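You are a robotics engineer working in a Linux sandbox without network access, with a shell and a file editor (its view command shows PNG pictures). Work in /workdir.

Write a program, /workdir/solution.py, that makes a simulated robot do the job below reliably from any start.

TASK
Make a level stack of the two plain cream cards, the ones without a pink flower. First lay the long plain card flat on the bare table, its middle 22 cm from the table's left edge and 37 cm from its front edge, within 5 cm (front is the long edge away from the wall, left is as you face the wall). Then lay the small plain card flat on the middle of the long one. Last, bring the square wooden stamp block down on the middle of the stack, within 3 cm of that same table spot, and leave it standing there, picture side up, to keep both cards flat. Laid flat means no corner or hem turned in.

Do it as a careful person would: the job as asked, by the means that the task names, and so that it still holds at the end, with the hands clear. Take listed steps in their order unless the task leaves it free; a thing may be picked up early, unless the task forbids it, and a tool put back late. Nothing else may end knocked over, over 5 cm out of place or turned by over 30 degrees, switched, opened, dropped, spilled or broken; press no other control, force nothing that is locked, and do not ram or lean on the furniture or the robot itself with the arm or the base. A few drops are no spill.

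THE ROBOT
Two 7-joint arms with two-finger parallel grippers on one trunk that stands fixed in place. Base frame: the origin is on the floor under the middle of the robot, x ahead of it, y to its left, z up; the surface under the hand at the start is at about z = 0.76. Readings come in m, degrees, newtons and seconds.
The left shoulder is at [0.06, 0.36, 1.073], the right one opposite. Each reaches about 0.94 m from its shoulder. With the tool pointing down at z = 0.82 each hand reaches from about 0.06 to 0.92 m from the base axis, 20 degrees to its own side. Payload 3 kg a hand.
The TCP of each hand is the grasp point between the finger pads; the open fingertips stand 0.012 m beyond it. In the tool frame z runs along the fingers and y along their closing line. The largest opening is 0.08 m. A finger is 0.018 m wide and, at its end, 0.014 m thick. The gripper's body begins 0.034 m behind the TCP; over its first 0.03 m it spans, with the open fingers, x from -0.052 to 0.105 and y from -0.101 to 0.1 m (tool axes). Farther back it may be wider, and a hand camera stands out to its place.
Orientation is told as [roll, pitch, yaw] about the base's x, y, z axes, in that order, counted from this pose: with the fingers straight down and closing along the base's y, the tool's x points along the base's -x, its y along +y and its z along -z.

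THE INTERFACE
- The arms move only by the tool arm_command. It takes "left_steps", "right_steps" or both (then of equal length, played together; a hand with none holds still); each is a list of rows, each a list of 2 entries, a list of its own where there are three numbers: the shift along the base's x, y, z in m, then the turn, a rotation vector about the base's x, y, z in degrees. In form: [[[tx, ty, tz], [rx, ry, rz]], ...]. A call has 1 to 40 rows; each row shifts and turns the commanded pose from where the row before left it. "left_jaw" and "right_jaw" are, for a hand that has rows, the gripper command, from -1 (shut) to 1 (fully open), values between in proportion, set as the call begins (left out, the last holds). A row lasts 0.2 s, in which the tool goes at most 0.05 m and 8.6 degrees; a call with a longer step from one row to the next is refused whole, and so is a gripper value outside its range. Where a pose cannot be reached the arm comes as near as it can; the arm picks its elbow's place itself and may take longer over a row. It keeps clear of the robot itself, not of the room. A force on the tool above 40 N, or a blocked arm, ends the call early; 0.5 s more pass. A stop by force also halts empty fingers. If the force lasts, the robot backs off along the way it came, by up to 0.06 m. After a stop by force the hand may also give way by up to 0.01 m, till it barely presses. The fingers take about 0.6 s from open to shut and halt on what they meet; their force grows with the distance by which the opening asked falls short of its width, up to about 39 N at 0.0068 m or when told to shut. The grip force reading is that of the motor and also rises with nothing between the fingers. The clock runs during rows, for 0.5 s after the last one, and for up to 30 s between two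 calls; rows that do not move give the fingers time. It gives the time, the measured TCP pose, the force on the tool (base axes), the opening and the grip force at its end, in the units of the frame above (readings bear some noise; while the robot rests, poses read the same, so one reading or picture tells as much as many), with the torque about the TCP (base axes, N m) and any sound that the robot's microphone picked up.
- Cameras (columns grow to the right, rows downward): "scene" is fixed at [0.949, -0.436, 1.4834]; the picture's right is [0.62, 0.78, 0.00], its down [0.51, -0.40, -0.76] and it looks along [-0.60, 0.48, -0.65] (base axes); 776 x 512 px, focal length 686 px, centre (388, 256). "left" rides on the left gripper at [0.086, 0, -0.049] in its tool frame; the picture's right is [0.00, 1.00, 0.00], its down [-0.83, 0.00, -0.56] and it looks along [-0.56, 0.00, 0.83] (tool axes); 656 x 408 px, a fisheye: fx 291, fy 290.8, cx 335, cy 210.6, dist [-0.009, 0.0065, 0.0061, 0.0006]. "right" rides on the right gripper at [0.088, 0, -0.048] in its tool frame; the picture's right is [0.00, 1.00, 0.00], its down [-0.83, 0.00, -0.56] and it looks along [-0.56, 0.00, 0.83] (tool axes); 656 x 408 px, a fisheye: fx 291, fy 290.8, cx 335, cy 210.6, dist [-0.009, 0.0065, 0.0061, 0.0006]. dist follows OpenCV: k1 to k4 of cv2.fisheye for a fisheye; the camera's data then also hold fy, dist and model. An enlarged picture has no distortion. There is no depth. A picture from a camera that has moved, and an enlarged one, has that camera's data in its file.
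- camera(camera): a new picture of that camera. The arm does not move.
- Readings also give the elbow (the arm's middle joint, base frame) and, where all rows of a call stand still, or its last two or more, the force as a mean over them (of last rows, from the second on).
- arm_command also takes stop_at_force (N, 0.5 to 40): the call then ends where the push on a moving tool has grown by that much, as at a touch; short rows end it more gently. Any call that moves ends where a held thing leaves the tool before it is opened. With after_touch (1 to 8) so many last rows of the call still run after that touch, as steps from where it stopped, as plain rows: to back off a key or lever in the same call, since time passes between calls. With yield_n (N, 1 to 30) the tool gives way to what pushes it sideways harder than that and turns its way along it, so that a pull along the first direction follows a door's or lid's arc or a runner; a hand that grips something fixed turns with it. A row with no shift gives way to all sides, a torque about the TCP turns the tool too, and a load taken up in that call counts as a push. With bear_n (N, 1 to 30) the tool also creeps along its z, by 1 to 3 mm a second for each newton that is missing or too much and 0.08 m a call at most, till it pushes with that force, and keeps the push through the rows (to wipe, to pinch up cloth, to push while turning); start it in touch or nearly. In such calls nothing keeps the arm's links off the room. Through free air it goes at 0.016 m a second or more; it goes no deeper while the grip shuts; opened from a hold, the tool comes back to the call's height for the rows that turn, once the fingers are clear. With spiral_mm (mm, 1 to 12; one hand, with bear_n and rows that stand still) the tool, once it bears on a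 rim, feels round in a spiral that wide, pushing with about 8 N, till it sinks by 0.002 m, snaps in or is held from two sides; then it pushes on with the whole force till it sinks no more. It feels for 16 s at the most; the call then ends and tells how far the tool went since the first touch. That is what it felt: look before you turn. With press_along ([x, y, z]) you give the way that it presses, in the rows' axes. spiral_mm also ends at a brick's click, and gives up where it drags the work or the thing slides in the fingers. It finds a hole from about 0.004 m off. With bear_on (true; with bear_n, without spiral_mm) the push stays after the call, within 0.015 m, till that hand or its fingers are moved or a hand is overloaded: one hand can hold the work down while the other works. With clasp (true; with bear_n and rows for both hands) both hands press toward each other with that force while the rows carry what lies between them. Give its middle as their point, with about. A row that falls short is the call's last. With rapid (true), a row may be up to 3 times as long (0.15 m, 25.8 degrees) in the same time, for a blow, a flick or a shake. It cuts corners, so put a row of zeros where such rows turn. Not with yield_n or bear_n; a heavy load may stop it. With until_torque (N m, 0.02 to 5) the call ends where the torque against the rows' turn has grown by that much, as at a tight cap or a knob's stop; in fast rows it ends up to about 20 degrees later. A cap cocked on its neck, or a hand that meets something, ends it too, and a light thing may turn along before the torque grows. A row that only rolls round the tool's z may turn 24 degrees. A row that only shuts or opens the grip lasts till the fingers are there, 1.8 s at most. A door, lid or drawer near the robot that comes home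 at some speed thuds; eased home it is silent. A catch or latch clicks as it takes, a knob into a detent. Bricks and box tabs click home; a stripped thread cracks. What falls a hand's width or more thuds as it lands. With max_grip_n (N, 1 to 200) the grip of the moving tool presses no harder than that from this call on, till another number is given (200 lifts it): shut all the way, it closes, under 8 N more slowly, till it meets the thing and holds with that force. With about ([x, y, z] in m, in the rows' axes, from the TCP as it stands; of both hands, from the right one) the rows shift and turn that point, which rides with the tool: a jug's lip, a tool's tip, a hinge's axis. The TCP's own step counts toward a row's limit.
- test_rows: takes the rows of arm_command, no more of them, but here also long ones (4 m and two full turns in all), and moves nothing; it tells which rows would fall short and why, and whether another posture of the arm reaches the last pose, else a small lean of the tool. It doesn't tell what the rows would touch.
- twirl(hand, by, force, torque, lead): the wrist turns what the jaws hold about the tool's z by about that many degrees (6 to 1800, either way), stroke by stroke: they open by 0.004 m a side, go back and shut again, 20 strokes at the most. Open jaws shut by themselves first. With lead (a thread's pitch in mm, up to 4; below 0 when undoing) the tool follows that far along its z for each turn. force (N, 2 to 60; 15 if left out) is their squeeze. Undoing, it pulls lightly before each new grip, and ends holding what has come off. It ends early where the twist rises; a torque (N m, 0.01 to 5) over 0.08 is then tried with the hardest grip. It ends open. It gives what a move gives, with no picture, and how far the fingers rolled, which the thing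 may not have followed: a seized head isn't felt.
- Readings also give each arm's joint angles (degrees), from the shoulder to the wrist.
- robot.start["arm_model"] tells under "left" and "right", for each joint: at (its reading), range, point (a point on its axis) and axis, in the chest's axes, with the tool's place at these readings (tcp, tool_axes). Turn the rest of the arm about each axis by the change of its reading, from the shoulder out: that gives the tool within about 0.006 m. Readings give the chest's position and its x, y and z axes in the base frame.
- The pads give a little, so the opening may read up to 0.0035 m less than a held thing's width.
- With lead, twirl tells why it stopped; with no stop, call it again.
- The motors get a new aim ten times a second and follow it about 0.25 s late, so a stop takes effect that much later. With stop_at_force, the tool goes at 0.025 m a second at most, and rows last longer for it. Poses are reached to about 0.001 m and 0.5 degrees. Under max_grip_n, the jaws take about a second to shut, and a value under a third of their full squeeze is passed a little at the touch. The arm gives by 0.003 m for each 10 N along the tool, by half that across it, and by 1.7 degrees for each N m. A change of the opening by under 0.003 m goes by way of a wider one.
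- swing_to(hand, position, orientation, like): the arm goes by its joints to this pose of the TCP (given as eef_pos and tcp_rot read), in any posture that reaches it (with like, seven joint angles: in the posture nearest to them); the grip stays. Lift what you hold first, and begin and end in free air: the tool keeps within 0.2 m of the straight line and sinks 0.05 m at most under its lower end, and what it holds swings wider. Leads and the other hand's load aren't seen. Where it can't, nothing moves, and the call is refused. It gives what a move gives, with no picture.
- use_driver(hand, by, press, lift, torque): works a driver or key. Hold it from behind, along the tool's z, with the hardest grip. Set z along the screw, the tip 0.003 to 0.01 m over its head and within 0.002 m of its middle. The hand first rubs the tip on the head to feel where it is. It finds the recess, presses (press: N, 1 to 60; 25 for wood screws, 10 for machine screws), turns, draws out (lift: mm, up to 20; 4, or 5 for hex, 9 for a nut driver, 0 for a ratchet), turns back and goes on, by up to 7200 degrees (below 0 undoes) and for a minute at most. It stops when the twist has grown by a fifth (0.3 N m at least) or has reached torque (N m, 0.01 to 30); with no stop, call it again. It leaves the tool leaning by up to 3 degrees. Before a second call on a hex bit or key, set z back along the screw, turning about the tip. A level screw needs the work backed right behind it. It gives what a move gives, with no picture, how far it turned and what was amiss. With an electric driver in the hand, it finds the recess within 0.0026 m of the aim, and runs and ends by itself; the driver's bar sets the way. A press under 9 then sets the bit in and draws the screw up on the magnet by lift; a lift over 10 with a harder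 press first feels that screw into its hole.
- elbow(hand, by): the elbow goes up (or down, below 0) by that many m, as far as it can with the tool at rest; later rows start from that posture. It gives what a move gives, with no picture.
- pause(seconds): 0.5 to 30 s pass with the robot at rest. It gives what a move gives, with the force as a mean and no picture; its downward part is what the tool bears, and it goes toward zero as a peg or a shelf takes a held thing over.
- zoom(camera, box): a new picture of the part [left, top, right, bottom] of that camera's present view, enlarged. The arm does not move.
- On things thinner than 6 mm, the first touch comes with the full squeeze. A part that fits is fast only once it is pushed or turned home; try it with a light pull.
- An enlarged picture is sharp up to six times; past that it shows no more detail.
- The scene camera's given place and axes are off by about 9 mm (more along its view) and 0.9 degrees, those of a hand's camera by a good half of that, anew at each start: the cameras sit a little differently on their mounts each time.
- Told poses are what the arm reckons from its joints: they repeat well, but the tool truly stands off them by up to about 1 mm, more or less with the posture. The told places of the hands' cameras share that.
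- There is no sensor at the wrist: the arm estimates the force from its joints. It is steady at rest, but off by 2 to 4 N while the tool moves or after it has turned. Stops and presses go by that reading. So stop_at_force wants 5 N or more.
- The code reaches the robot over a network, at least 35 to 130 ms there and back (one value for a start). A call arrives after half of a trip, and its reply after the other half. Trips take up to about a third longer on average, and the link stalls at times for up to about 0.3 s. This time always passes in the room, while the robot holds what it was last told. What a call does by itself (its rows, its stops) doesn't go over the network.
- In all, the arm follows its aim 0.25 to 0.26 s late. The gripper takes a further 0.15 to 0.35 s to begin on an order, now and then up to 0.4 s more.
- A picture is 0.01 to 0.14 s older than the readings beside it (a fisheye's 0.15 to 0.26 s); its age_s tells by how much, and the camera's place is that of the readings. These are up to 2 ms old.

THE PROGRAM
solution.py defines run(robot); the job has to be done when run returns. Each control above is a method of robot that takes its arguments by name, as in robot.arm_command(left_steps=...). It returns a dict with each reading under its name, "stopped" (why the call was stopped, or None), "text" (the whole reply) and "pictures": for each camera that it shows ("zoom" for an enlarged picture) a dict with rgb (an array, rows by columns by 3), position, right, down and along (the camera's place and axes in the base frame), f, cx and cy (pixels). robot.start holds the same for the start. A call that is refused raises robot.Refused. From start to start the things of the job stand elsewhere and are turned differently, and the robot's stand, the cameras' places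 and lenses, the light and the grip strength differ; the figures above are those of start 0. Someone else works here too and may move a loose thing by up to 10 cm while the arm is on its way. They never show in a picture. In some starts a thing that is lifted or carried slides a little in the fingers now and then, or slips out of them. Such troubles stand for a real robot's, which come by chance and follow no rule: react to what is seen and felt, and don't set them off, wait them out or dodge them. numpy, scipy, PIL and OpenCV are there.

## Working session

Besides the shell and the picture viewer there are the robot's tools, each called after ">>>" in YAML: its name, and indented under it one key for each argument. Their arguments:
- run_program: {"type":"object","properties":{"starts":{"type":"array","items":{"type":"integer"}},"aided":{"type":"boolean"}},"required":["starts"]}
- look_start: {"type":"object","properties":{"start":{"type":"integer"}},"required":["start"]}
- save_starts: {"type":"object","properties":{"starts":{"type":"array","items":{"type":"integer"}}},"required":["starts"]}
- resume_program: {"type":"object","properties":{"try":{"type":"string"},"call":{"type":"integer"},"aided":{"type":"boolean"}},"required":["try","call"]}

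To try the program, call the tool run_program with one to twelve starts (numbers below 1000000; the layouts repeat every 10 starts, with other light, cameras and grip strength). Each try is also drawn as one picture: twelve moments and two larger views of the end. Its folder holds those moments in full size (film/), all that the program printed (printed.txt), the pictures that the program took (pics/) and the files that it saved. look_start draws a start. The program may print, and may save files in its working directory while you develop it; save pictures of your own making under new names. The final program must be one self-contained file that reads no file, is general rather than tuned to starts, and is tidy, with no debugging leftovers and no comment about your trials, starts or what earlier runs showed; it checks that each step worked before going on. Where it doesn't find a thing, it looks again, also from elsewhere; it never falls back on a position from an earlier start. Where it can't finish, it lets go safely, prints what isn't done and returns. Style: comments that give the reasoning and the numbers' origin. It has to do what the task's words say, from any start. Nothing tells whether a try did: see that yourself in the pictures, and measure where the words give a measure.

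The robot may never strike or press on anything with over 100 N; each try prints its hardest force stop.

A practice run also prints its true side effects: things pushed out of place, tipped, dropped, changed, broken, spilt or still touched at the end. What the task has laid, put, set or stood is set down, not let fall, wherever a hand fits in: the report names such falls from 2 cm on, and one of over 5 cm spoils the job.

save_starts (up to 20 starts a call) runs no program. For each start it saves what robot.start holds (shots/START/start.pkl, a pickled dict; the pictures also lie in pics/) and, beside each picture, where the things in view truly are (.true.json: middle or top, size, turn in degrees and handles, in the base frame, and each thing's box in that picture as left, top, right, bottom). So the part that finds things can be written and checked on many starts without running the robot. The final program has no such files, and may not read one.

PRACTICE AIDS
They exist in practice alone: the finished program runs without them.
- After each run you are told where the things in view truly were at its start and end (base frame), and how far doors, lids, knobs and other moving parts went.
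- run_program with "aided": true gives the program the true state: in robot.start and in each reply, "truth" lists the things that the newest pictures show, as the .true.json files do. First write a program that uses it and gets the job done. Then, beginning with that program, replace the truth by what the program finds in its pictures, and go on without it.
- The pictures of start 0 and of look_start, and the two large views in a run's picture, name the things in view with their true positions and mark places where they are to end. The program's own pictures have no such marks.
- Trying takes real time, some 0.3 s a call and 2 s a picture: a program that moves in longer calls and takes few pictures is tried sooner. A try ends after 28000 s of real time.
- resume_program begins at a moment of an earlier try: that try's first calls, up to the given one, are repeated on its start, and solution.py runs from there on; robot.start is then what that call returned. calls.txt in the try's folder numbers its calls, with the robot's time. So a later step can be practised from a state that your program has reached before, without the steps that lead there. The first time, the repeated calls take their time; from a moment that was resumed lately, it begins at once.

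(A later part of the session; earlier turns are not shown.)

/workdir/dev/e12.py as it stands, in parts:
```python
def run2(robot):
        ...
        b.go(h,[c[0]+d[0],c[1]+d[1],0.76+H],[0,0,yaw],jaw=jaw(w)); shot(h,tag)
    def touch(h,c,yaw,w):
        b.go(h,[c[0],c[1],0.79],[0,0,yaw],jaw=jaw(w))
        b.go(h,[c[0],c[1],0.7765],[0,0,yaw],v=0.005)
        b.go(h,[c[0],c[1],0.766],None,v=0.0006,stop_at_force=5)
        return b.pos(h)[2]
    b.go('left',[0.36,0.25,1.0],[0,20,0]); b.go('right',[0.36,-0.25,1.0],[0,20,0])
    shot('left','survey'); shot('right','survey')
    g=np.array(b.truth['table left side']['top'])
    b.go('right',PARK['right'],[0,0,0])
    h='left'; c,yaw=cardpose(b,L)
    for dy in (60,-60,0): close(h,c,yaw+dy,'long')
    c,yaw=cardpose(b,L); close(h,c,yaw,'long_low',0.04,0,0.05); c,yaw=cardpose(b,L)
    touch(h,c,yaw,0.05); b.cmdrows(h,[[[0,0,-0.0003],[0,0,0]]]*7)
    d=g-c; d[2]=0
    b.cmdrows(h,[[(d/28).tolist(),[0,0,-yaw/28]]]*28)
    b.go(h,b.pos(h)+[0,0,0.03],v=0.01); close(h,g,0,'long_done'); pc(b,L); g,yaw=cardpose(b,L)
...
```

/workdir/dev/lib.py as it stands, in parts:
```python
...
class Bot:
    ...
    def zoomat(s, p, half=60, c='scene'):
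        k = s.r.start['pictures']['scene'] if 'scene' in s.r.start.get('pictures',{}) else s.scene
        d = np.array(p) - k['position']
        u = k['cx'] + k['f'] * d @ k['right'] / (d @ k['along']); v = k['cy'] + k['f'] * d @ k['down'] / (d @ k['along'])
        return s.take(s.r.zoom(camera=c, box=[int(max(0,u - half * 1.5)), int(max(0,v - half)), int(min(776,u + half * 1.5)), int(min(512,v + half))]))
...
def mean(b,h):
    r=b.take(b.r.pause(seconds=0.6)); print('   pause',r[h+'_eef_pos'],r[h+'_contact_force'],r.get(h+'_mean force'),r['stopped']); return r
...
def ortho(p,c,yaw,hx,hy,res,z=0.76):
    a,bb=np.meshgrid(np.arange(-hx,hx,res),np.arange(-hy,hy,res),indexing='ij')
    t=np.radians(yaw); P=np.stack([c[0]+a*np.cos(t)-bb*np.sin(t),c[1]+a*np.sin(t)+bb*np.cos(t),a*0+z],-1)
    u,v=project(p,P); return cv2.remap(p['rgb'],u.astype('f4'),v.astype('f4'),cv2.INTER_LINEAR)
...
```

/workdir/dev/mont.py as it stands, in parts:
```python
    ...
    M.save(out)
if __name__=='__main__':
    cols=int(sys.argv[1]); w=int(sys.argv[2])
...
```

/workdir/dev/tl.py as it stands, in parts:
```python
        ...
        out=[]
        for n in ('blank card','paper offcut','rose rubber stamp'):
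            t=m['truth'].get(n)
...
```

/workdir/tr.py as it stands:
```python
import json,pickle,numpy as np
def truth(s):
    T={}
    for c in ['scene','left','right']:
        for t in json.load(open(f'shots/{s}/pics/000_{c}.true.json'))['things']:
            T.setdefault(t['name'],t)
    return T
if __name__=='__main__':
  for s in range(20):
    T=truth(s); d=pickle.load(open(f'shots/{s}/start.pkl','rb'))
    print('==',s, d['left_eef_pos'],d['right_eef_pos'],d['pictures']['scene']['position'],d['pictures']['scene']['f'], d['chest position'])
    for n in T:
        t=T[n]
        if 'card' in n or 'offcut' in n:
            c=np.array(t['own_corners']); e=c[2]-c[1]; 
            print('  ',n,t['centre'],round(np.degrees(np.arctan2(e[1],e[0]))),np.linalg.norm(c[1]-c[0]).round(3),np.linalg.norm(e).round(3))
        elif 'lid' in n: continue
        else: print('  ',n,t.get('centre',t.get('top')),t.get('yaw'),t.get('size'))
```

View /tmp/m.png

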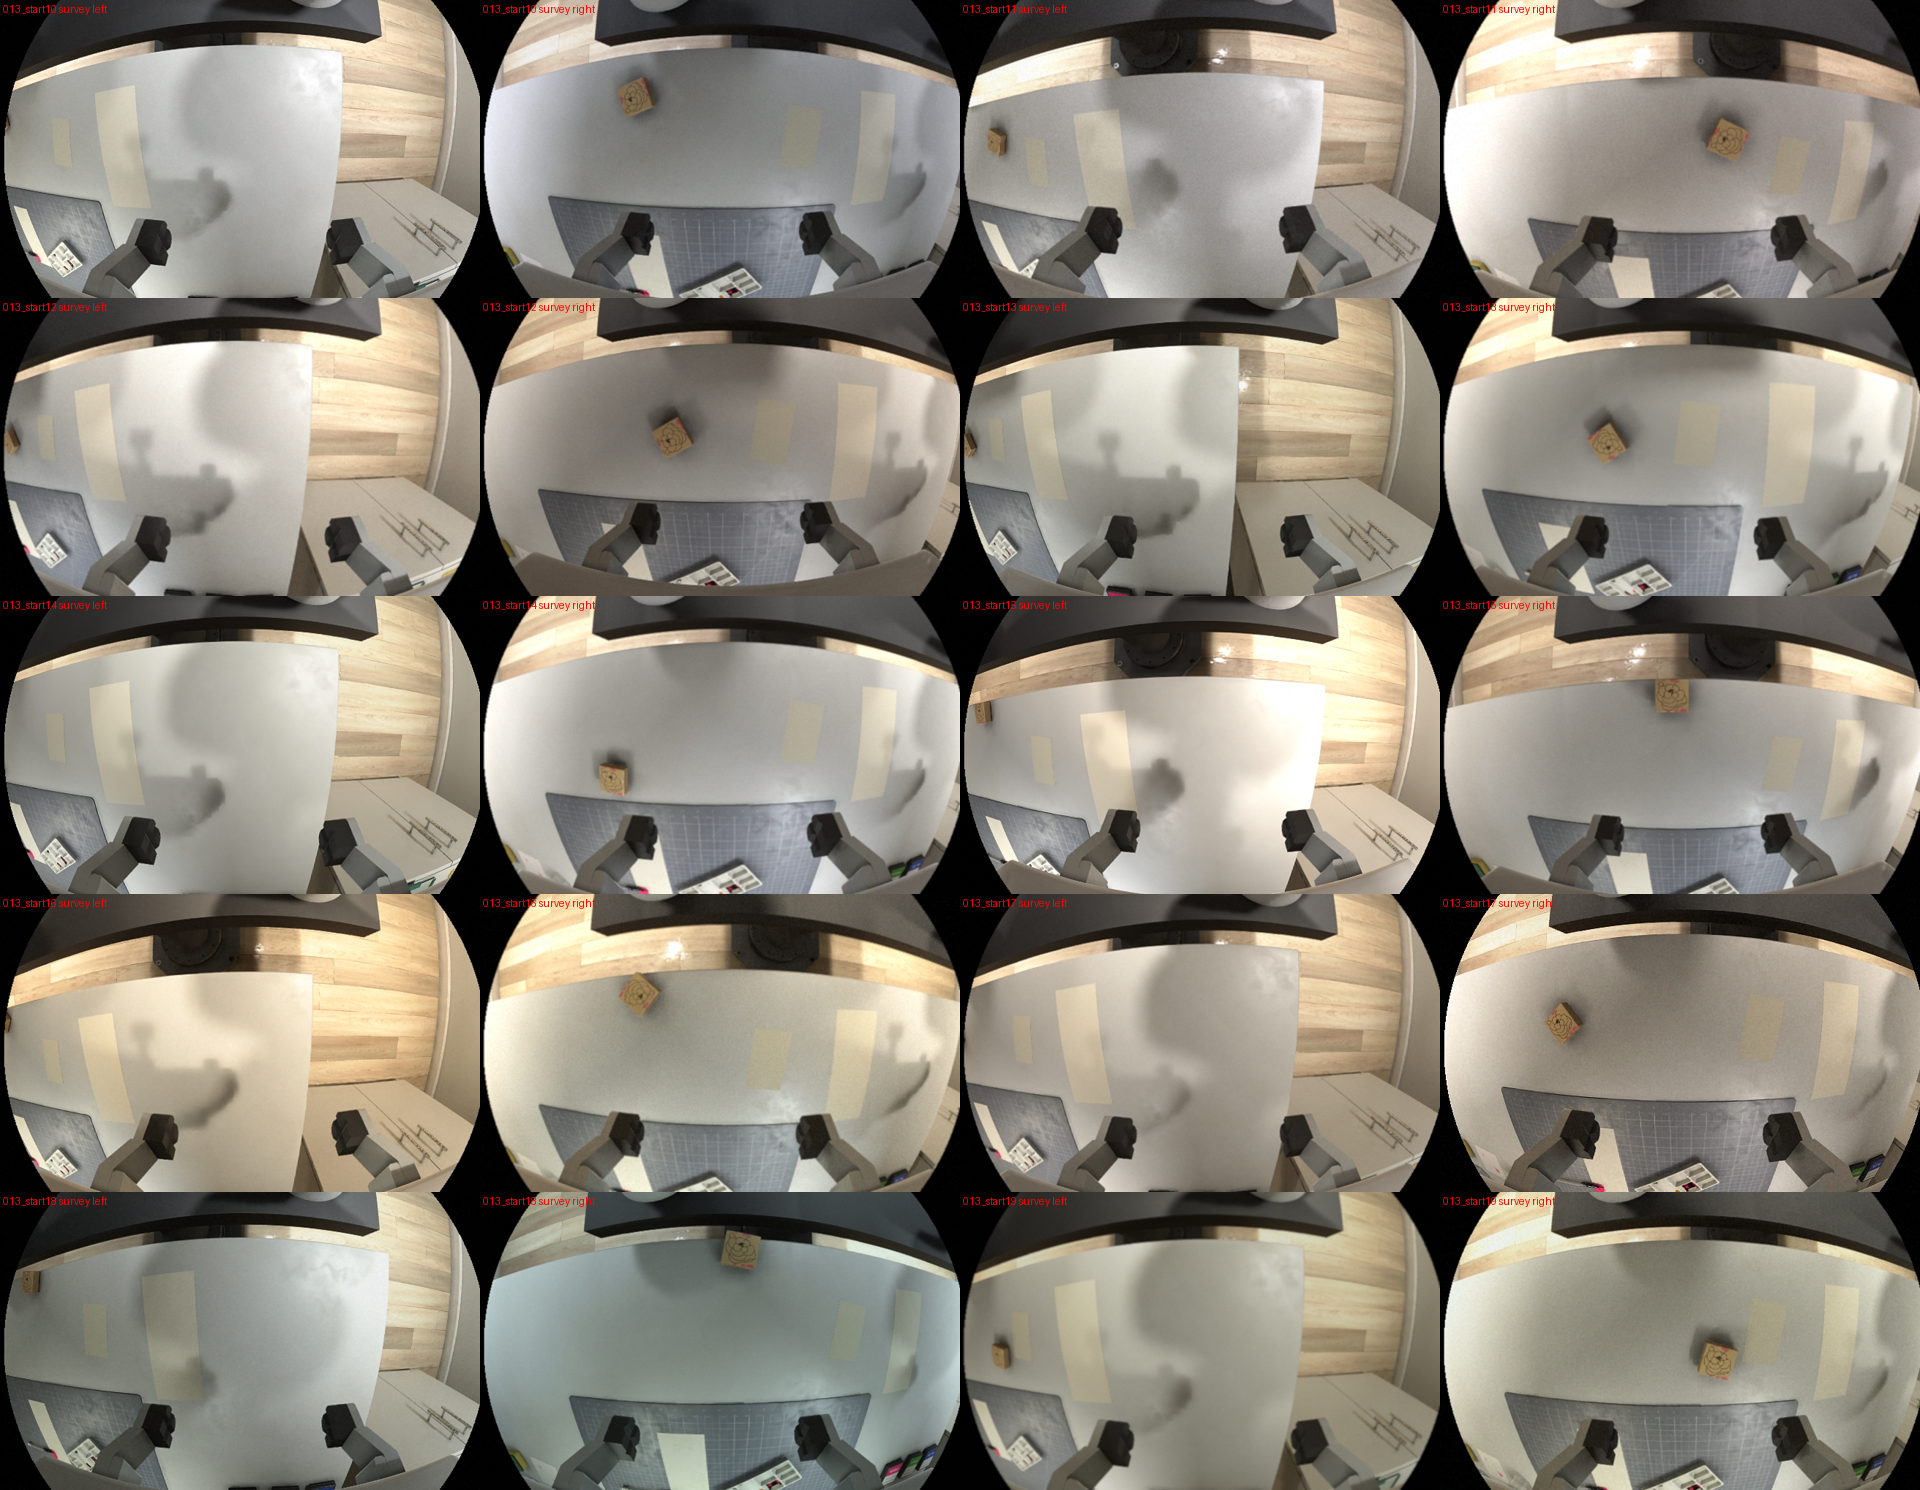

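```bash
cd /workdir && cat > dev/ds.py <<'EOF'
import pickle,glob,numpy as np,cv2,sys
from PIL import Image
def load(pat='runs/013_start*',tags=None):
    out=[]
    for d in sorted(glob.glob(pat)):
        try: M=pickle.load(open(d+'/meta.pkl','rb'))
        except FileNotFoundError: continue
        for m in M:
            if tags is None or m['tag'] in tags: m['run']=d.split('/')[-1]; out.append(m)
    return out
def tpose(m,n):
    t=m['truth'].get(n)
    if t is None: return None
    if 'own_corners' in t:
        c=np.array(t['own_corners']); e=c[2]-c[1]+c[3]-c[0]; return np.r_[c.mean(0)[:2],np.arctan2(e[1],e[0])]
    return np.r_[t['centre'][:2],np.radians(t['yaw'])]
def grid(ims,cols,out='/tmp/m.png'):
    ims=[np.dstack([i]*3) if i.ndim==2 else i for i in ims]
    h=max(i.shape[0] for i in ims)+2; w=max(i.shape[1] for i in ims)+2
    M=np.zeros((h*((len(ims)+cols-1)//cols),w*cols,3),'u1')
    for k,i in enumerate(ims): M[(k//cols)*h:(k//cols)*h+i.shape[0],(k%cols)*w:(k%cols)*w+i.shape[1]]=i
    Image.fromarray(M).save(out)
EOF
python3 - <<'EOF'
import sys; sys.path.insert(0,'dev')
from ds import *; from lib import ortho
ims=[]
for m in load(tags=['survey']):
    p=m['pic']; o=ortho(p,[0.40,m['pos'][1]],0,0.3,0.45,0.002).astype('f4')+3
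    Y=np.log((o[...,0]+o[...,1])/2/o[...,2]); Y=cv2.GaussianBlur(Y,(0,0),1); y0=np.median(Y[100:200,170:280])
    ims.append(np.clip((Y-y0)*500+60,0,255).astype('u1'))
grid(ims,4)
EOF
```

```text
(no output)
```

View /tmp/m.png

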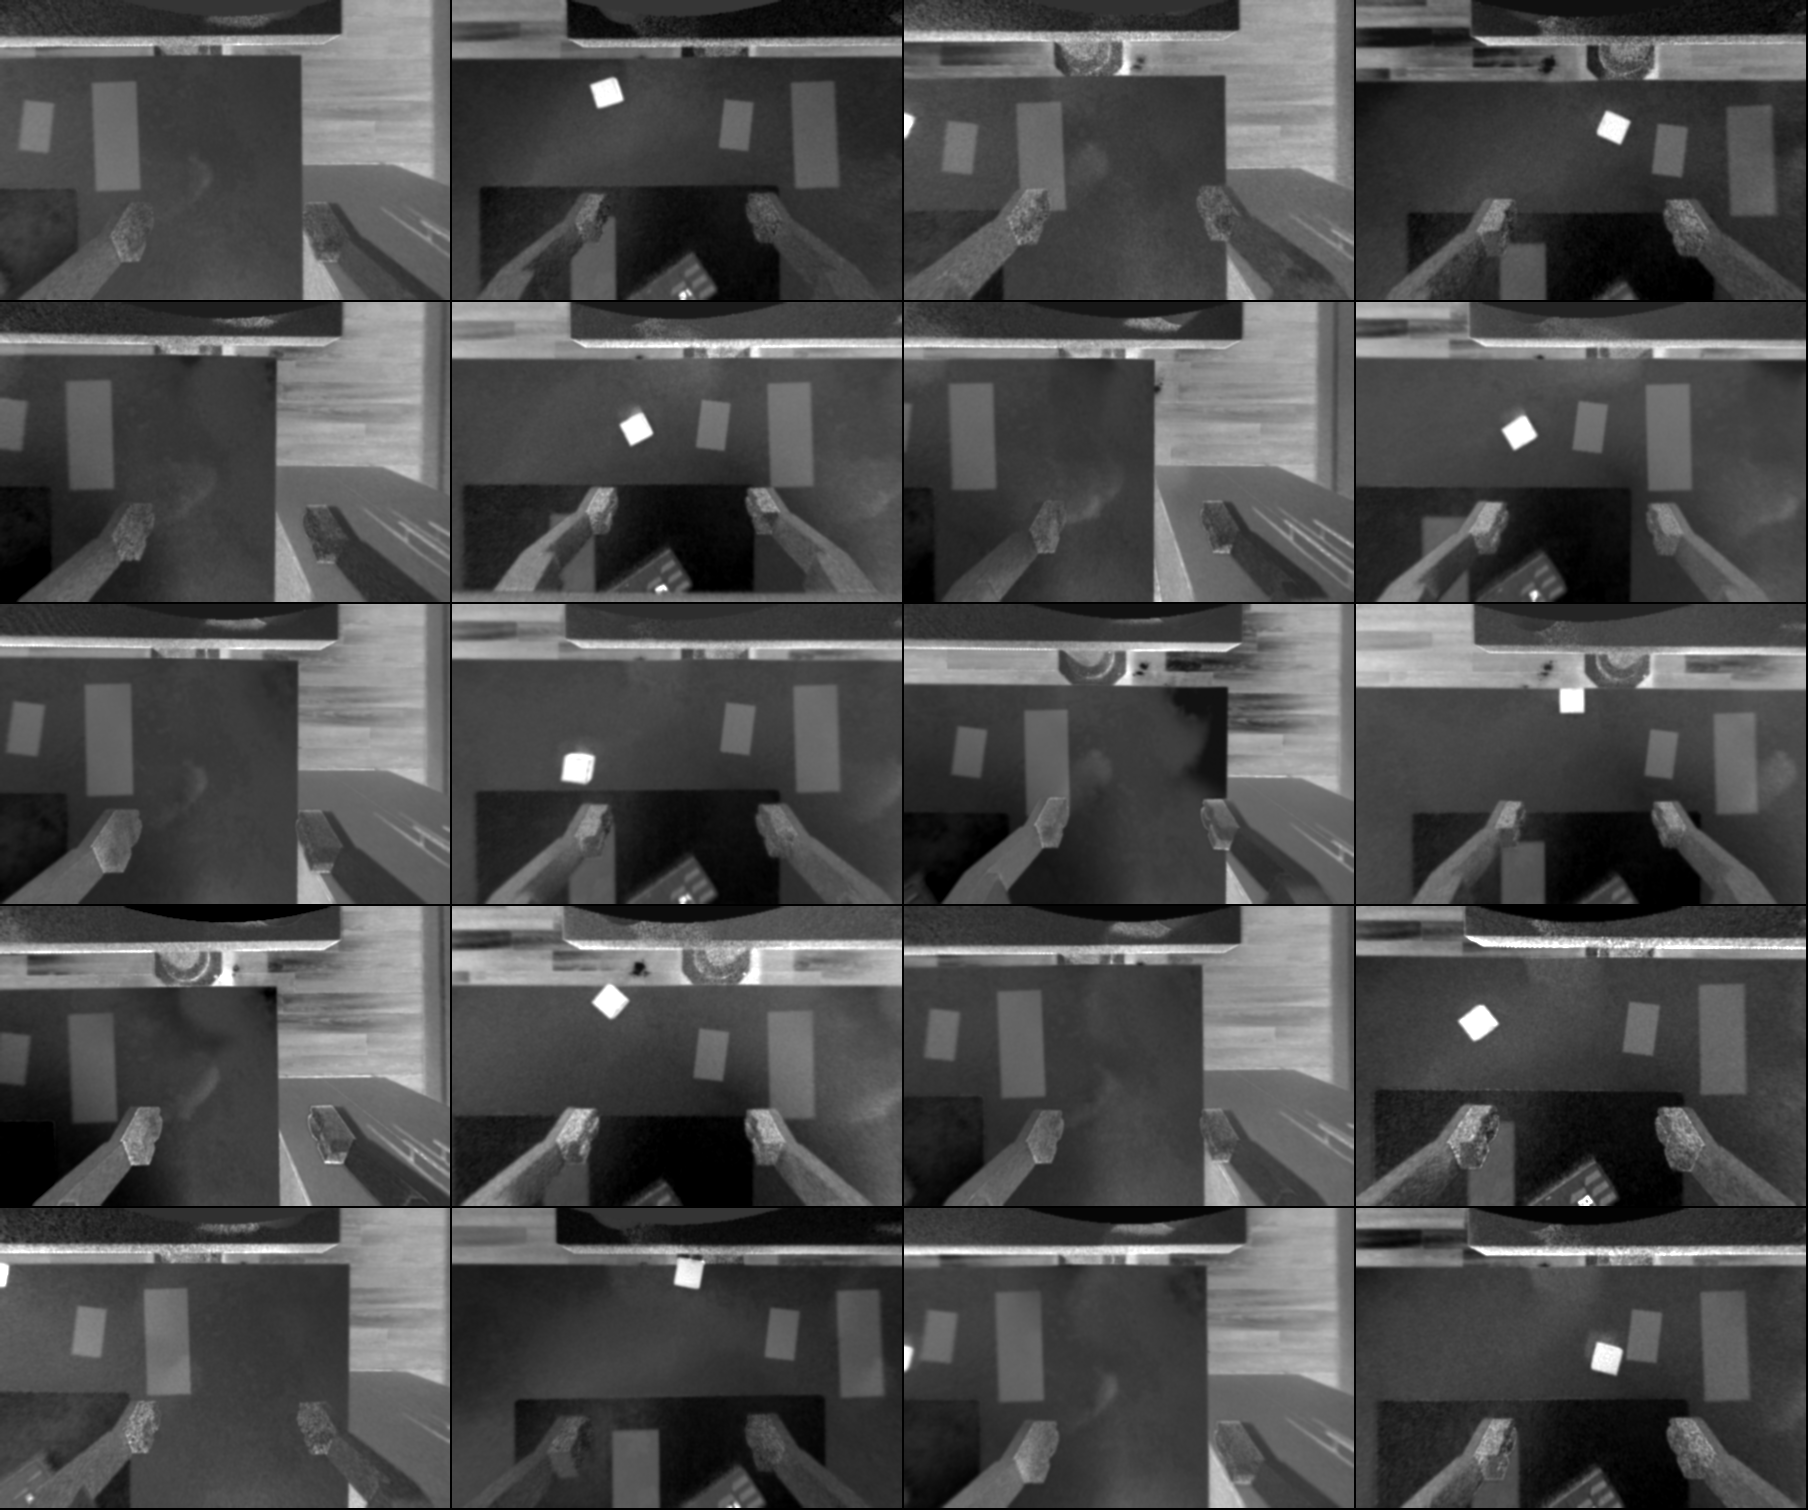

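```bash
cd /workdir && python3 - <<'EOF'
import sys; sys.path.insert(0,'dev')
from ds import *; from lib import ortho
ims=[]
for m in load(tags=['stack','stack_low','stack_zoom','end']):
    if m['run'][-2:] not in ('10','11','13','15','17','19'): continue
    p=m['pic']; c=tpose(m,'blank card'); o=ortho(p,c,np.degrees(c[2]),0.125,0.06,0.0008).astype('f4')+3
    Y=np.log((o[...,0]+o[...,1])/2/o[...,2]); Y=cv2.GaussianBlur(Y,(0,0),1); y0=np.median(Y[100:200,50:100])
    Lm=np.log(o[...,0]+o[...,1]); Lm=cv2.GaussianBlur(Lm,(0,0),1); Lm=Lm-cv2.GaussianBlur(Lm,(0,0),10)
    ims.append(np.clip((Y-y0)*1000+160,0,255).astype('u1')); ims.append(np.clip(Lm*2000+128,0,255).astype('u1'))
grid(ims,12)
EOF
```

```text
(no output)
```

View /tmp/m.png

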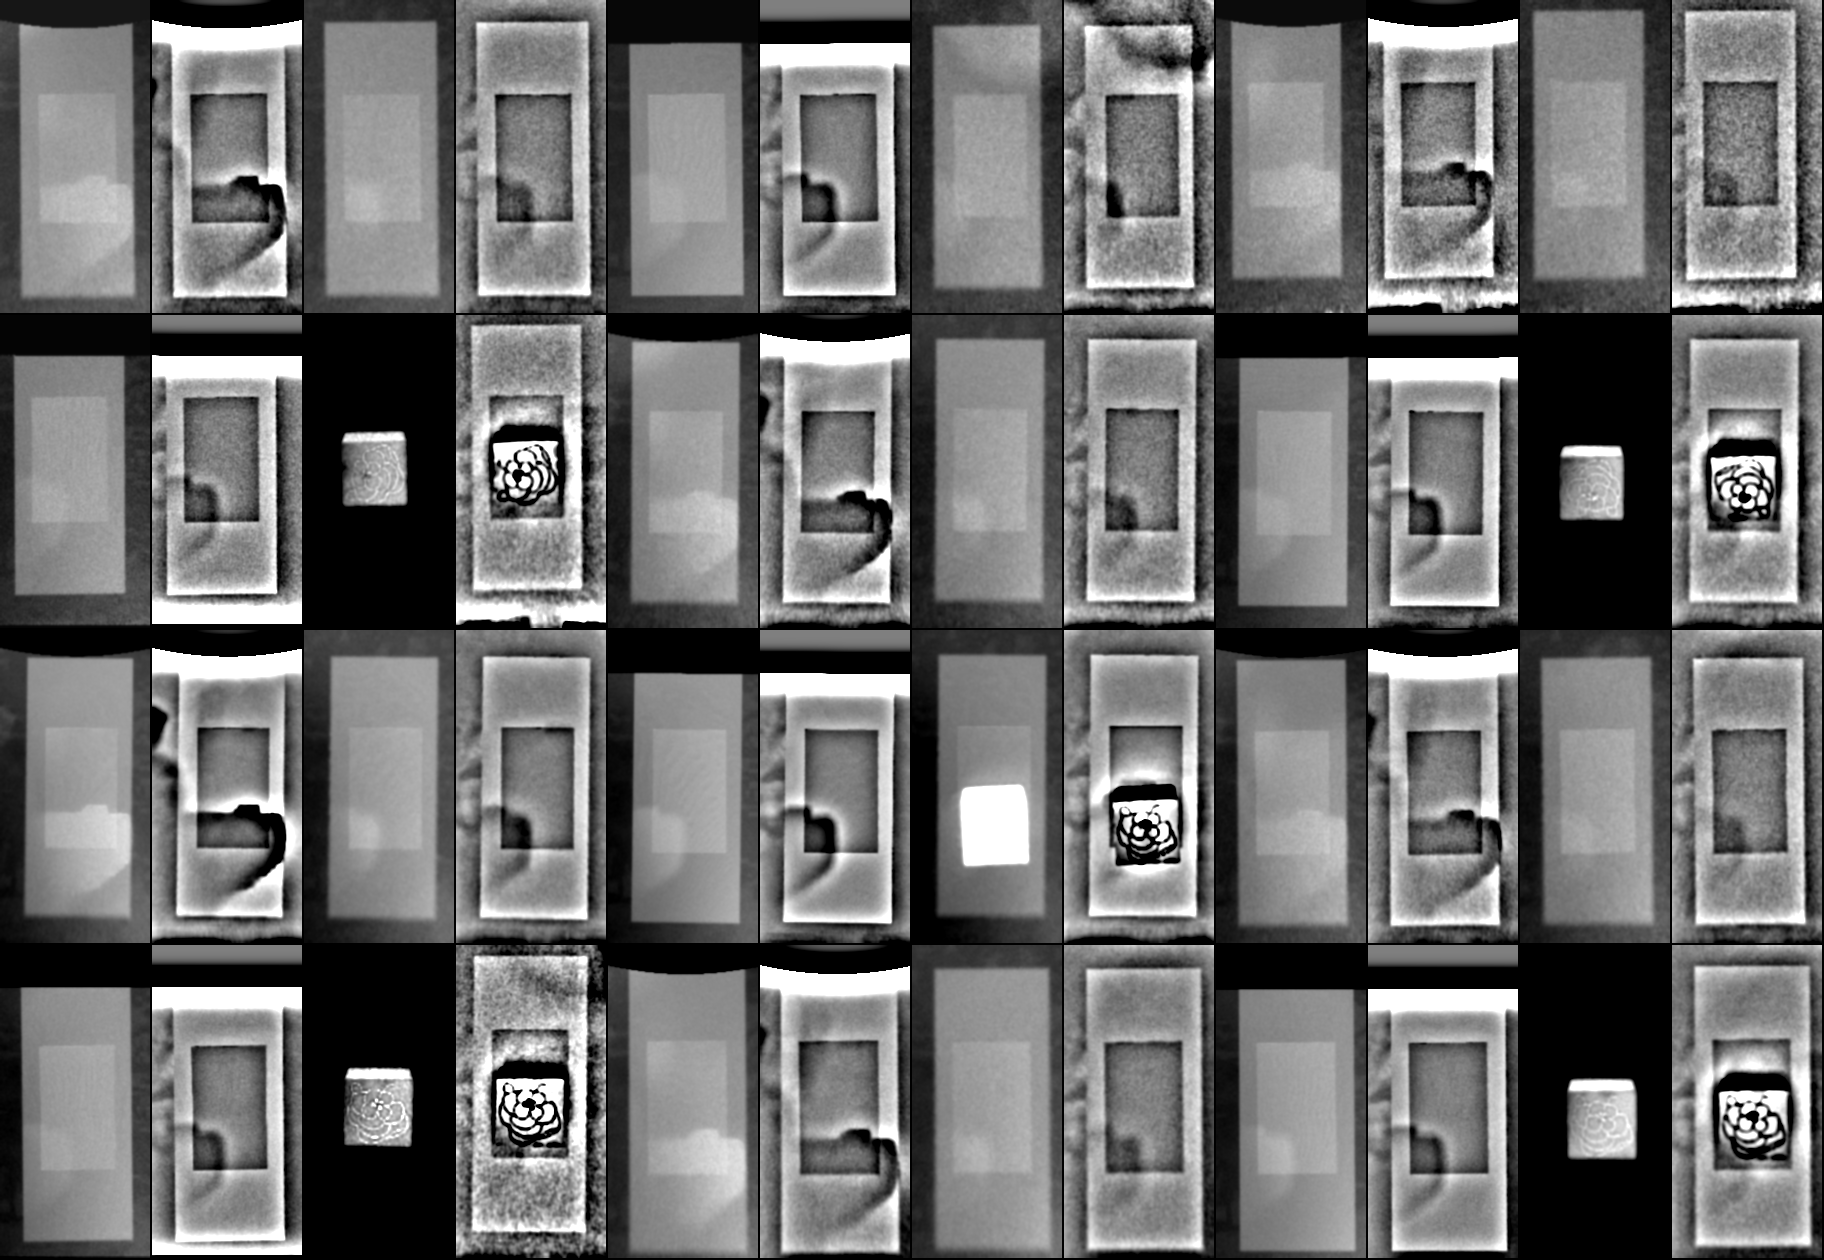

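```bash
cd /workdir && python3 - <<'EOF'
import sys; sys.path.insert(0,'dev')
from ds import *; from lib import ortho
ims=[]
for s in (0,2,3,7,10,16,18,19):
    d=pickle.load(open(f'shots/{s}/start.pkl','rb')); p=d['pictures']['right']
    from tr import truth
    c=truth(s)['stamped flower card']['centre']
    ims.append(ortho(p,c,0,0.16,0.2,0.001,z=0.763))
grid(ims,4)
EOF
```

```text
Traceback (most recent call last):
  File "<stdin>", line 7, in <module>
KeyError: 'stamped flower card'
```

View /tmp/m.png

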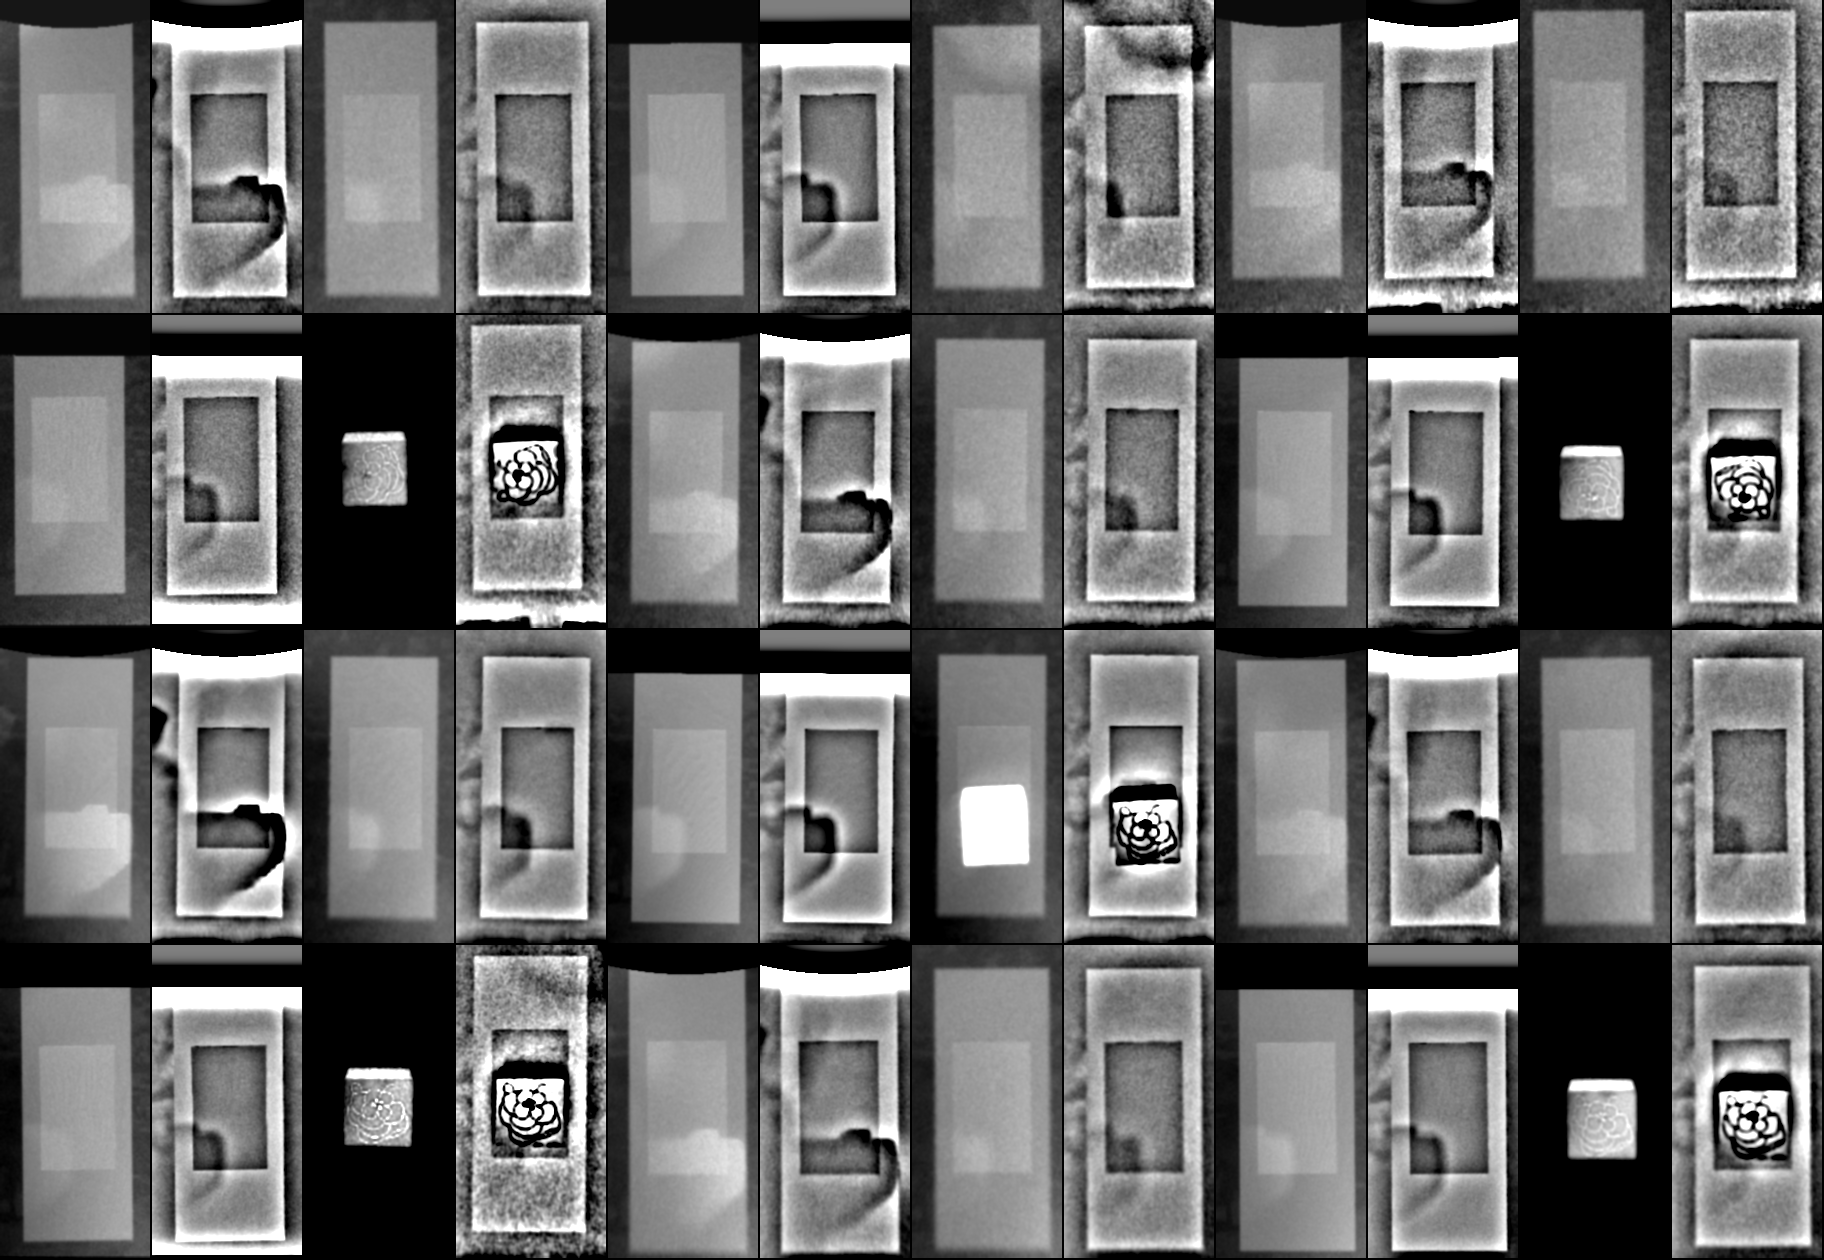

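```bash
cd /workdir && python3 - <<'EOF'
import sys; sys.path.insert(0,'dev')
from ds import *; from lib import ortho
from tr import truth
ims=[]
for s in (0,2,4,10,16,18):
    d=pickle.load(open(f'shots/{s}/start.pkl','rb')); p=d['pictures']['right']
    T=truth(s)
    if 'stamped flower card' not in T: continue
    ims.append(ortho(p,T['stamped flower card']['centre'],0,0.16,0.15,0.001,z=0.763))
grid(ims,6)
EOF
```

```text
(no output)
```

View /tmp/m.png

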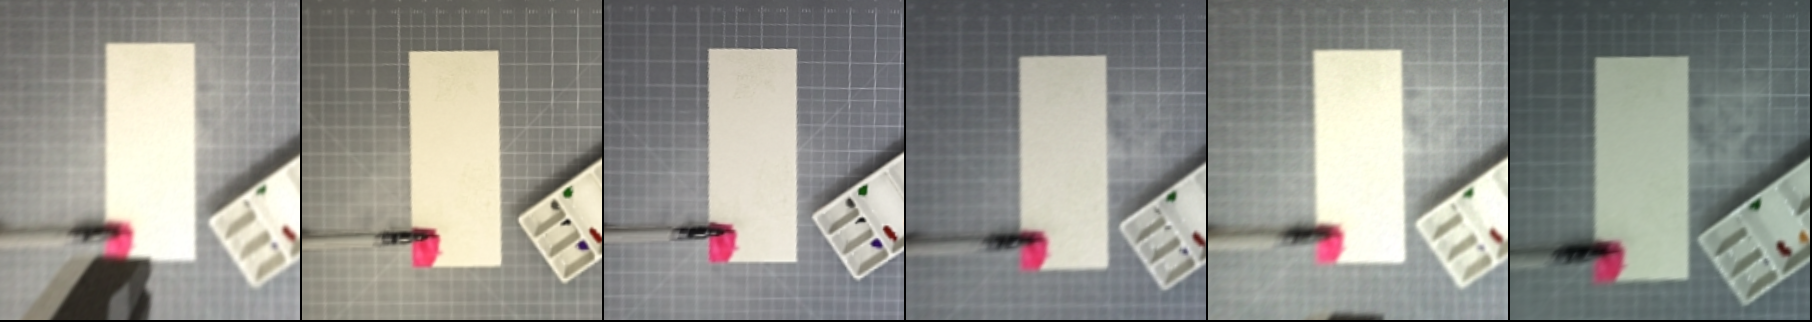

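```bash
cd /workdir
cat > dev/see.py <<'EOF'
import cv2
import numpy as np
from scipy.spatial.transform import Rotation

TABLE_Z = 0.76
LONG_SIZE = (0.215, 0.088)
SMALL_SIZE = (0.100, 0.060)
STAMP_SIZE = (0.048, 0.048)
STAMP_HEIGHT = 0.023


def turned(points, yaw):
    c, s = np.cos(np.radians(yaw)), np.sin(np.radians(yaw))
    return np.asarray(points, float) @ np.array([[c, s], [-s, c]])


def wrapped(angle, period):
    return (angle + period / 2) % period - period / 2


class View:
    def __init__(self, picture, tcp, attitude, opening):
        self.cam = picture
        self.tcp, self.axes, self.opening = np.asarray(tcp), attitude.as_matrix(), opening
        rgb = cv2.GaussianBlur(np.asarray(picture['rgb'], np.float32), (0, 0), 1.0) + 3
        red, green, blue = np.moveaxis(rgb, 2, 0)
        self.layers = np.dstack([np.log((red + green) / 2 / blue), np.log(rgb.mean(2)), np.log(red / green)])

    def sample(self, xy, z):
        cam = self.cam
        points = np.dstack([xy, np.full(xy.shape[:2], z)])
        rays = points - cam['position']
        x, y, depth = (rays @ np.asarray(cam[k]) for k in ('right', 'down', 'along'))
        radius = np.hypot(x, y) + 1e-9
        angle = np.arctan2(radius, depth)
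        bent = angle * (1 + sum(k * angle ** (2 * i + 2) for i, k in enumerate(cam['dist'])))
        u = cam['cx'] + cam['f'] * bent * x / radius
        v = cam['cy'] + cam['fy'] * bent * y / radius
        values = cv2.remap(self.layers, u.astype(np.float32), v.astype(np.float32), cv2.INTER_LINEAR)
        rows, columns = self.layers.shape[:2]
        hidden = (angle > np.radians(61)) | (u < 1) | (u > columns - 2) | (v < 1) | (v > rows - 2)
        eye, rays = (cam['position'] - self.tcp) @ self.axes, rays @ self.axes
        part = (eye[0] - 0.009) / np.maximum(-rays[..., 0], 1e-9)
        across, along = np.abs(eye[1] + part * rays[..., 1]), eye[2] + part * rays[..., 2]
        hidden |= (part < 1) & ((along < -0.018) | ((along < 0.017) & (across > 0.4 * self.opening - 0.005)))
        values[hidden] = np.nan
        return values


def rectangle(size, spacing=0.012):
    points, normals = [], []
    for axis in (0, 1):
        half = size[1 - axis] / 2 - 0.007
        for t in np.linspace(-half, half, max(5, min(12, int(2 * half / spacing)))):
            for sign in (-1, 1):
                normal = sign * np.eye(2)[axis]
                points.append(normal * size[axis] / 2 + t * np.eye(2)[1 - axis])
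                normals.append(normal)
    return np.array(points), np.array(normals)


def match(chart, edge, outline, middle, reach, yaws, cell, band):
    points, normals = outline
    rim = int((np.hypot(*points.T).max() + band) / cell) + 2
    nx, ny = (np.asarray(reach) * np.ones(2) / cell).astype(int)
    grid = np.dstack(np.meshgrid(np.arange(-nx - rim, nx + rim + 1), np.arange(-ny - rim, ny + rim + 1), indexing='ij'))
    grid = np.asarray(middle[:2]) + grid * cell
    layers = np.ascontiguousarray(np.moveaxis(chart(grid), 2, 0))

    def shifted(offset):
        i, j = rim + np.round(offset / cell).astype(int)
        return layers[:, i:i + 2 * nx + 1, j:j + 2 * ny + 1]

    votes = np.zeros((len(yaws), 2 * nx + 1, 2 * ny + 1), np.float32)
    seen = np.zeros_like(votes)
    for k, yaw in enumerate(yaws):
        for inner, outer in zip(turned(points - band * normals, yaw), turned(points + band * normals, yaw)):
            inner, outer = shifted(inner), shifted(outer)
            visible = np.isfinite(inner[0] + outer[0])
            votes[k] += edge(inner, outer)
            seen[k] += visible
    score = votes / np.maximum(seen, 0.7 * len(points))
    top = np.unravel_index(score.argmax(), score.shape)
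    k, i, j = np.nonzero(score > score[top] - 0.12)
    weight = score[k, i, j] - score[top] + 0.12
    poses = np.column_stack([grid[i + rim, j + rim], np.asarray(yaws)[k]])
    best = np.r_[grid[top[1] + rim, top[2] + rim], yaws[top[0]]]
    return best, poses, weight, score[top]


def locate(chart, edge, outline, middle, reach, yaws, period, cell=0.003, band=0.006):
    for fine in (False, True):
        best, poses, weight, score = match(chart, edge, outline, middle, reach, yaws, cell, band)
        change = poses - best
        change[:, 2] = wrapped(change[:, 2], period)
        weight = weight * (np.hypot(change[:, 0], change[:, 1]) < 3 * band)
        middle = best + np.average(change, 0, weight)
        span = np.degrees(2 * band / np.hypot(*outline[0].T).max())
        reach, yaws, cell = 2 * band, middle[2] + np.linspace(-span, span, 17), 0.001
    return middle, score


def card_edge(inner, outer):
    step = inner[0] - outer[0]
    return (step > 0.045) & (np.abs(inner[1] - outer[1]) < 0.3) & (step < 0.25)


def small_edge(inner, outer):
    step = inner[0] - outer[0]
    darker = outer[1] - inner[1]
    return (np.maximum(step - 0.045, np.minimum(step + 0.01, step + darker - 0.035)) > 0) & (step < 0.25)


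def stamp_edge(inner, outer):
    return inner[0] - outer[0] > 0.2


def find_long(view, middle, reach):
    return locate(lambda g: view.sample(g, TABLE_Z), card_edge, rectangle(LONG_SIZE), middle, reach, np.arange(-90, 90, 4), 180)


def find_small(view, middle, reach, edge=card_edge):
    return locate(lambda g: view.sample(g, TABLE_Z), edge, rectangle(SMALL_SIZE), middle, reach, np.arange(-90, 90, 6), 180, 0.002, 0.004)


def find_stamp(view, middle, reach):
    chart = lambda g: np.minimum(view.sample(g, TABLE_Z + STAMP_HEIGHT), view.sample(g, TABLE_Z + 0.004))
    return locate(chart, stamp_edge, rectangle(STAMP_SIZE), middle, reach, np.arange(-45, 45, 9), 90, 0.002, 0.004)


def find_corner(view):
    patch = view.sample(np.dstack(np.meshgrid(np.linspace(0.3, 0.45, 20), np.linspace(0.0, 0.3, 40))), TABLE_Z)
    yellow, light = np.nanmedian(patch, (0, 1))[:2]

    def edge(inner, outer):
        bare = (inner[0] < yellow + 0.07) & (inner[1] > light - 0.7)
        return bare & ((outer[0] - inner[0] > 0.04) | (inner[1] - outer[1] > 0.4))
    points = [(0, -t) for t in np.linspace(0.01, 0.45, 25)] + [(t, 0) for t in np.linspace(0.01, 0.27, 25)]
    normals = [(-1, 0)] * 25 + [(0, 1)] * 25
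    return locate(lambda g: view.sample(g, TABLE_Z), edge, (np.array(points), np.array(normals)), (0.25, 0.42), (0.13, 0.25), np.arange(-15, 15.1, 1), 360)
EOF
cat > dev/t1.py <<'EOF'
import sys,time; sys.path.insert(0,'dev')
from ds import *; from see import *
def V(m): return View(m['pic'],m['pos'],Rotation.from_euler('xyz',m['rpy'],degrees=True),m['w'])
def rep(name,r,t,period):
    p,s=r
    if t is None: return f'{name} s={s:.2f} (no truth)'
    e=(p[:2]-t[:2])*1000
    return f'{name} s={s:.2f} e=({e[0]:5.1f},{e[1]:5.1f},{wrapped(p[2]-np.degrees(t[2]),period):5.1f})'
if __name__=='__main__':
  for m in load(sys.argv[1] if len(sys.argv)>1 else 'runs/013_start*',tags=['survey']):
    v=V(m); out=[]; t0=time.time()
    if m['hand']=='left':
        g=np.array(m['truth']['table left side']['top'])
        out.append(rep('corner',find_corner(v),np.r_[g[0]-0.37,g[1]+0.22,0],360))
    mid=(0.42,m['pos'][1]); R=(0.2,0.36)
    out.append(rep('long',find_long(v,mid,R),tpose(m,'blank card'),180))
    out.append(rep('small',find_small(v,mid,R),tpose(m,'paper offcut'),180))
    out.append(rep('stamp',find_stamp(v,mid,R),tpose(m,'rose rubber stamp'),90))
    print(m['run'][-2:],m['hand'][0],' | '.join(out),round(time.time()-t0,1))
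EOF
python3 dev/t1.py
```

```text
10 l corner s=1.00 e=( -0.6,  1.5,  0.5) | long s=1.00 e=(  1.3,  1.8,  0.3) | small s=0.50 e=( 46.7,583.3,-82.7) | stamp s=0.10 e=(-59.6,649.6,-40.0) 1.4
10 r long s=1.00 e=( -1.5, -4.5,  0.5) | small s=1.00 e=( -0.7, -1.9,  0.6) | stamp s=1.00 e=(  2.3,  4.4, -0.1) 0.8
11 l corner s=0.92 e=(-10.5, -8.8,  0.6) | long s=0.89 e=( -8.6, -6.1,  0.5) | small s=1.00 e=( -5.1, -9.3,  0.6) | stamp s=0.35 e=(-122.7,455.0, 16.3) 1.1
11 r long s=1.00 e=(  0.1,  9.6,  0.3) | small s=1.00 e=( -0.2,  7.1,  0.1) | stamp s=1.00 e=( -0.6,  5.7,  0.5) 0.8
12 l corner s=1.00 e=( -1.2,  1.9, -0.5) | long s=1.00 e=( -5.2, -0.7, -0.1) | small s=0.58 e=(-97.5,562.6,  6.6) | stamp s=0.05 e=(-133.3,591.5, 15.5) 1.3
12 r long s=0.97 e=( -5.1, -4.0, -0.4) | small s=1.00 e=( -4.2,  1.4, -0.2) | stamp s=1.00 e=( -4.9,  7.2,  1.5) 0.8
13 l corner s=1.00 e=(  3.8, -0.2,  0.0) | long s=1.00 e=( -1.9,  6.2, -0.4) | small s=0.62 e=(241.6,821.6, 58.8) | stamp s=0.25 e=( 29.1,690.3,-30.4) 1.3
13 r long s=1.00 e=( -0.1, -5.4, -0.8) | small s=1.00 e=( -0.6, -2.7, -0.6) | stamp s=1.00 e=( -1.8, -0.5,  1.4) 0.6
14 l corner s=1.00 e=(  0.8, -4.1, -0.4) | long s=1.00 e=(  0.4,-12.6, -0.7) | small s=0.54 e=( 33.4,555.2,  5.8) | stamp s=0.10 e=(-200.4,699.3,-12.6) 1.2
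14 r long s=1.00 e=( -1.5, -1.2, -0.4) | small s=1.00 e=( -1.3,  0.9, -0.4) | stamp s=1.00 e=( -2.2,  3.0,  0.8) 0.6
15 l corner s=0.92 e=(  5.2, -2.6, -0.6) | long s=0.83 e=( -2.0,  6.6, -0.6) | small s=1.00 e=( -4.6, 10.4, -0.8) | stamp s=0.40 e=(-45.7,535.3,-13.9) 1.0
15 r long s=0.78 e=( -5.5,-22.1, -0.8) | small s=1.00 e=( -0.4,-10.0, -0.5) | stamp s=0.85 e=(  5.3,  3.2,  1.7) 0.6
16 l corner s=1.00 e=( -0.6,  3.2,  0.7) | long s=1.00 e=(  2.5,  5.5,  0.2) | small s=0.58 e=(-132.4,564.7,  4.7) | stamp s=0.40 e=(-56.1,640.6, 33.9) 1.1
16 r long s=0.92 e=( -3.3, -1.6, -0.7) | small s=1.00 e=( -3.1, -2.3, -0.3) | stamp s=1.00 e=( -2.8, -1.4,  0.8) 0.6
17 l corner s=1.00 e=(  6.0, -4.8,  0.4) | long s=1.00 e=(  5.4,  3.3,  0.3) | small s=0.50 e=(-80.1,732.1,-83.8) | stamp s=0.10 e=(-116.0,700.9, 31.4) 1.1
17 r long s=1.00 e=( -4.3,  2.2, -0.9) | small s=1.00 e=( -5.9, -0.7, -0.6) | stamp s=1.00 e=( -8.3, -6.1,  0.4) 0.6
18 l corner s=1.00 e=(  1.6, -2.1, -0.2) | long s=1.00 e=( -3.6,  4.1, -0.1) | small s=1.00 e=( -3.4,  7.4, -0.3) | stamp s=0.10 e=(104.4,737.3,  7.1) 1.1
18 r long s=1.00 e=(  0.0,-14.6,  0.5) | small s=1.00 e=(  1.2,-10.8,  0.3) | stamp s=1.00 e=(  1.1, -9.8,  0.8) 0.6
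19 l corner s=0.98 e=(  4.2,  5.9,  0.2) | long s=1.00 e=(  5.3,  1.9, -0.2) | small s=0.54 e=( 32.9,567.1,  6.7) | stamp s=0.25 e=(208.4,639.1, 16.2) 0.9
19 r long s=1.00 e=(  4.6,  7.9,  0.5) | small s=1.00 e=(  5.3,  5.9,  0.4) | stamp s=1.00 e=(  5.4,  5.1,  0.6) 0.5
```

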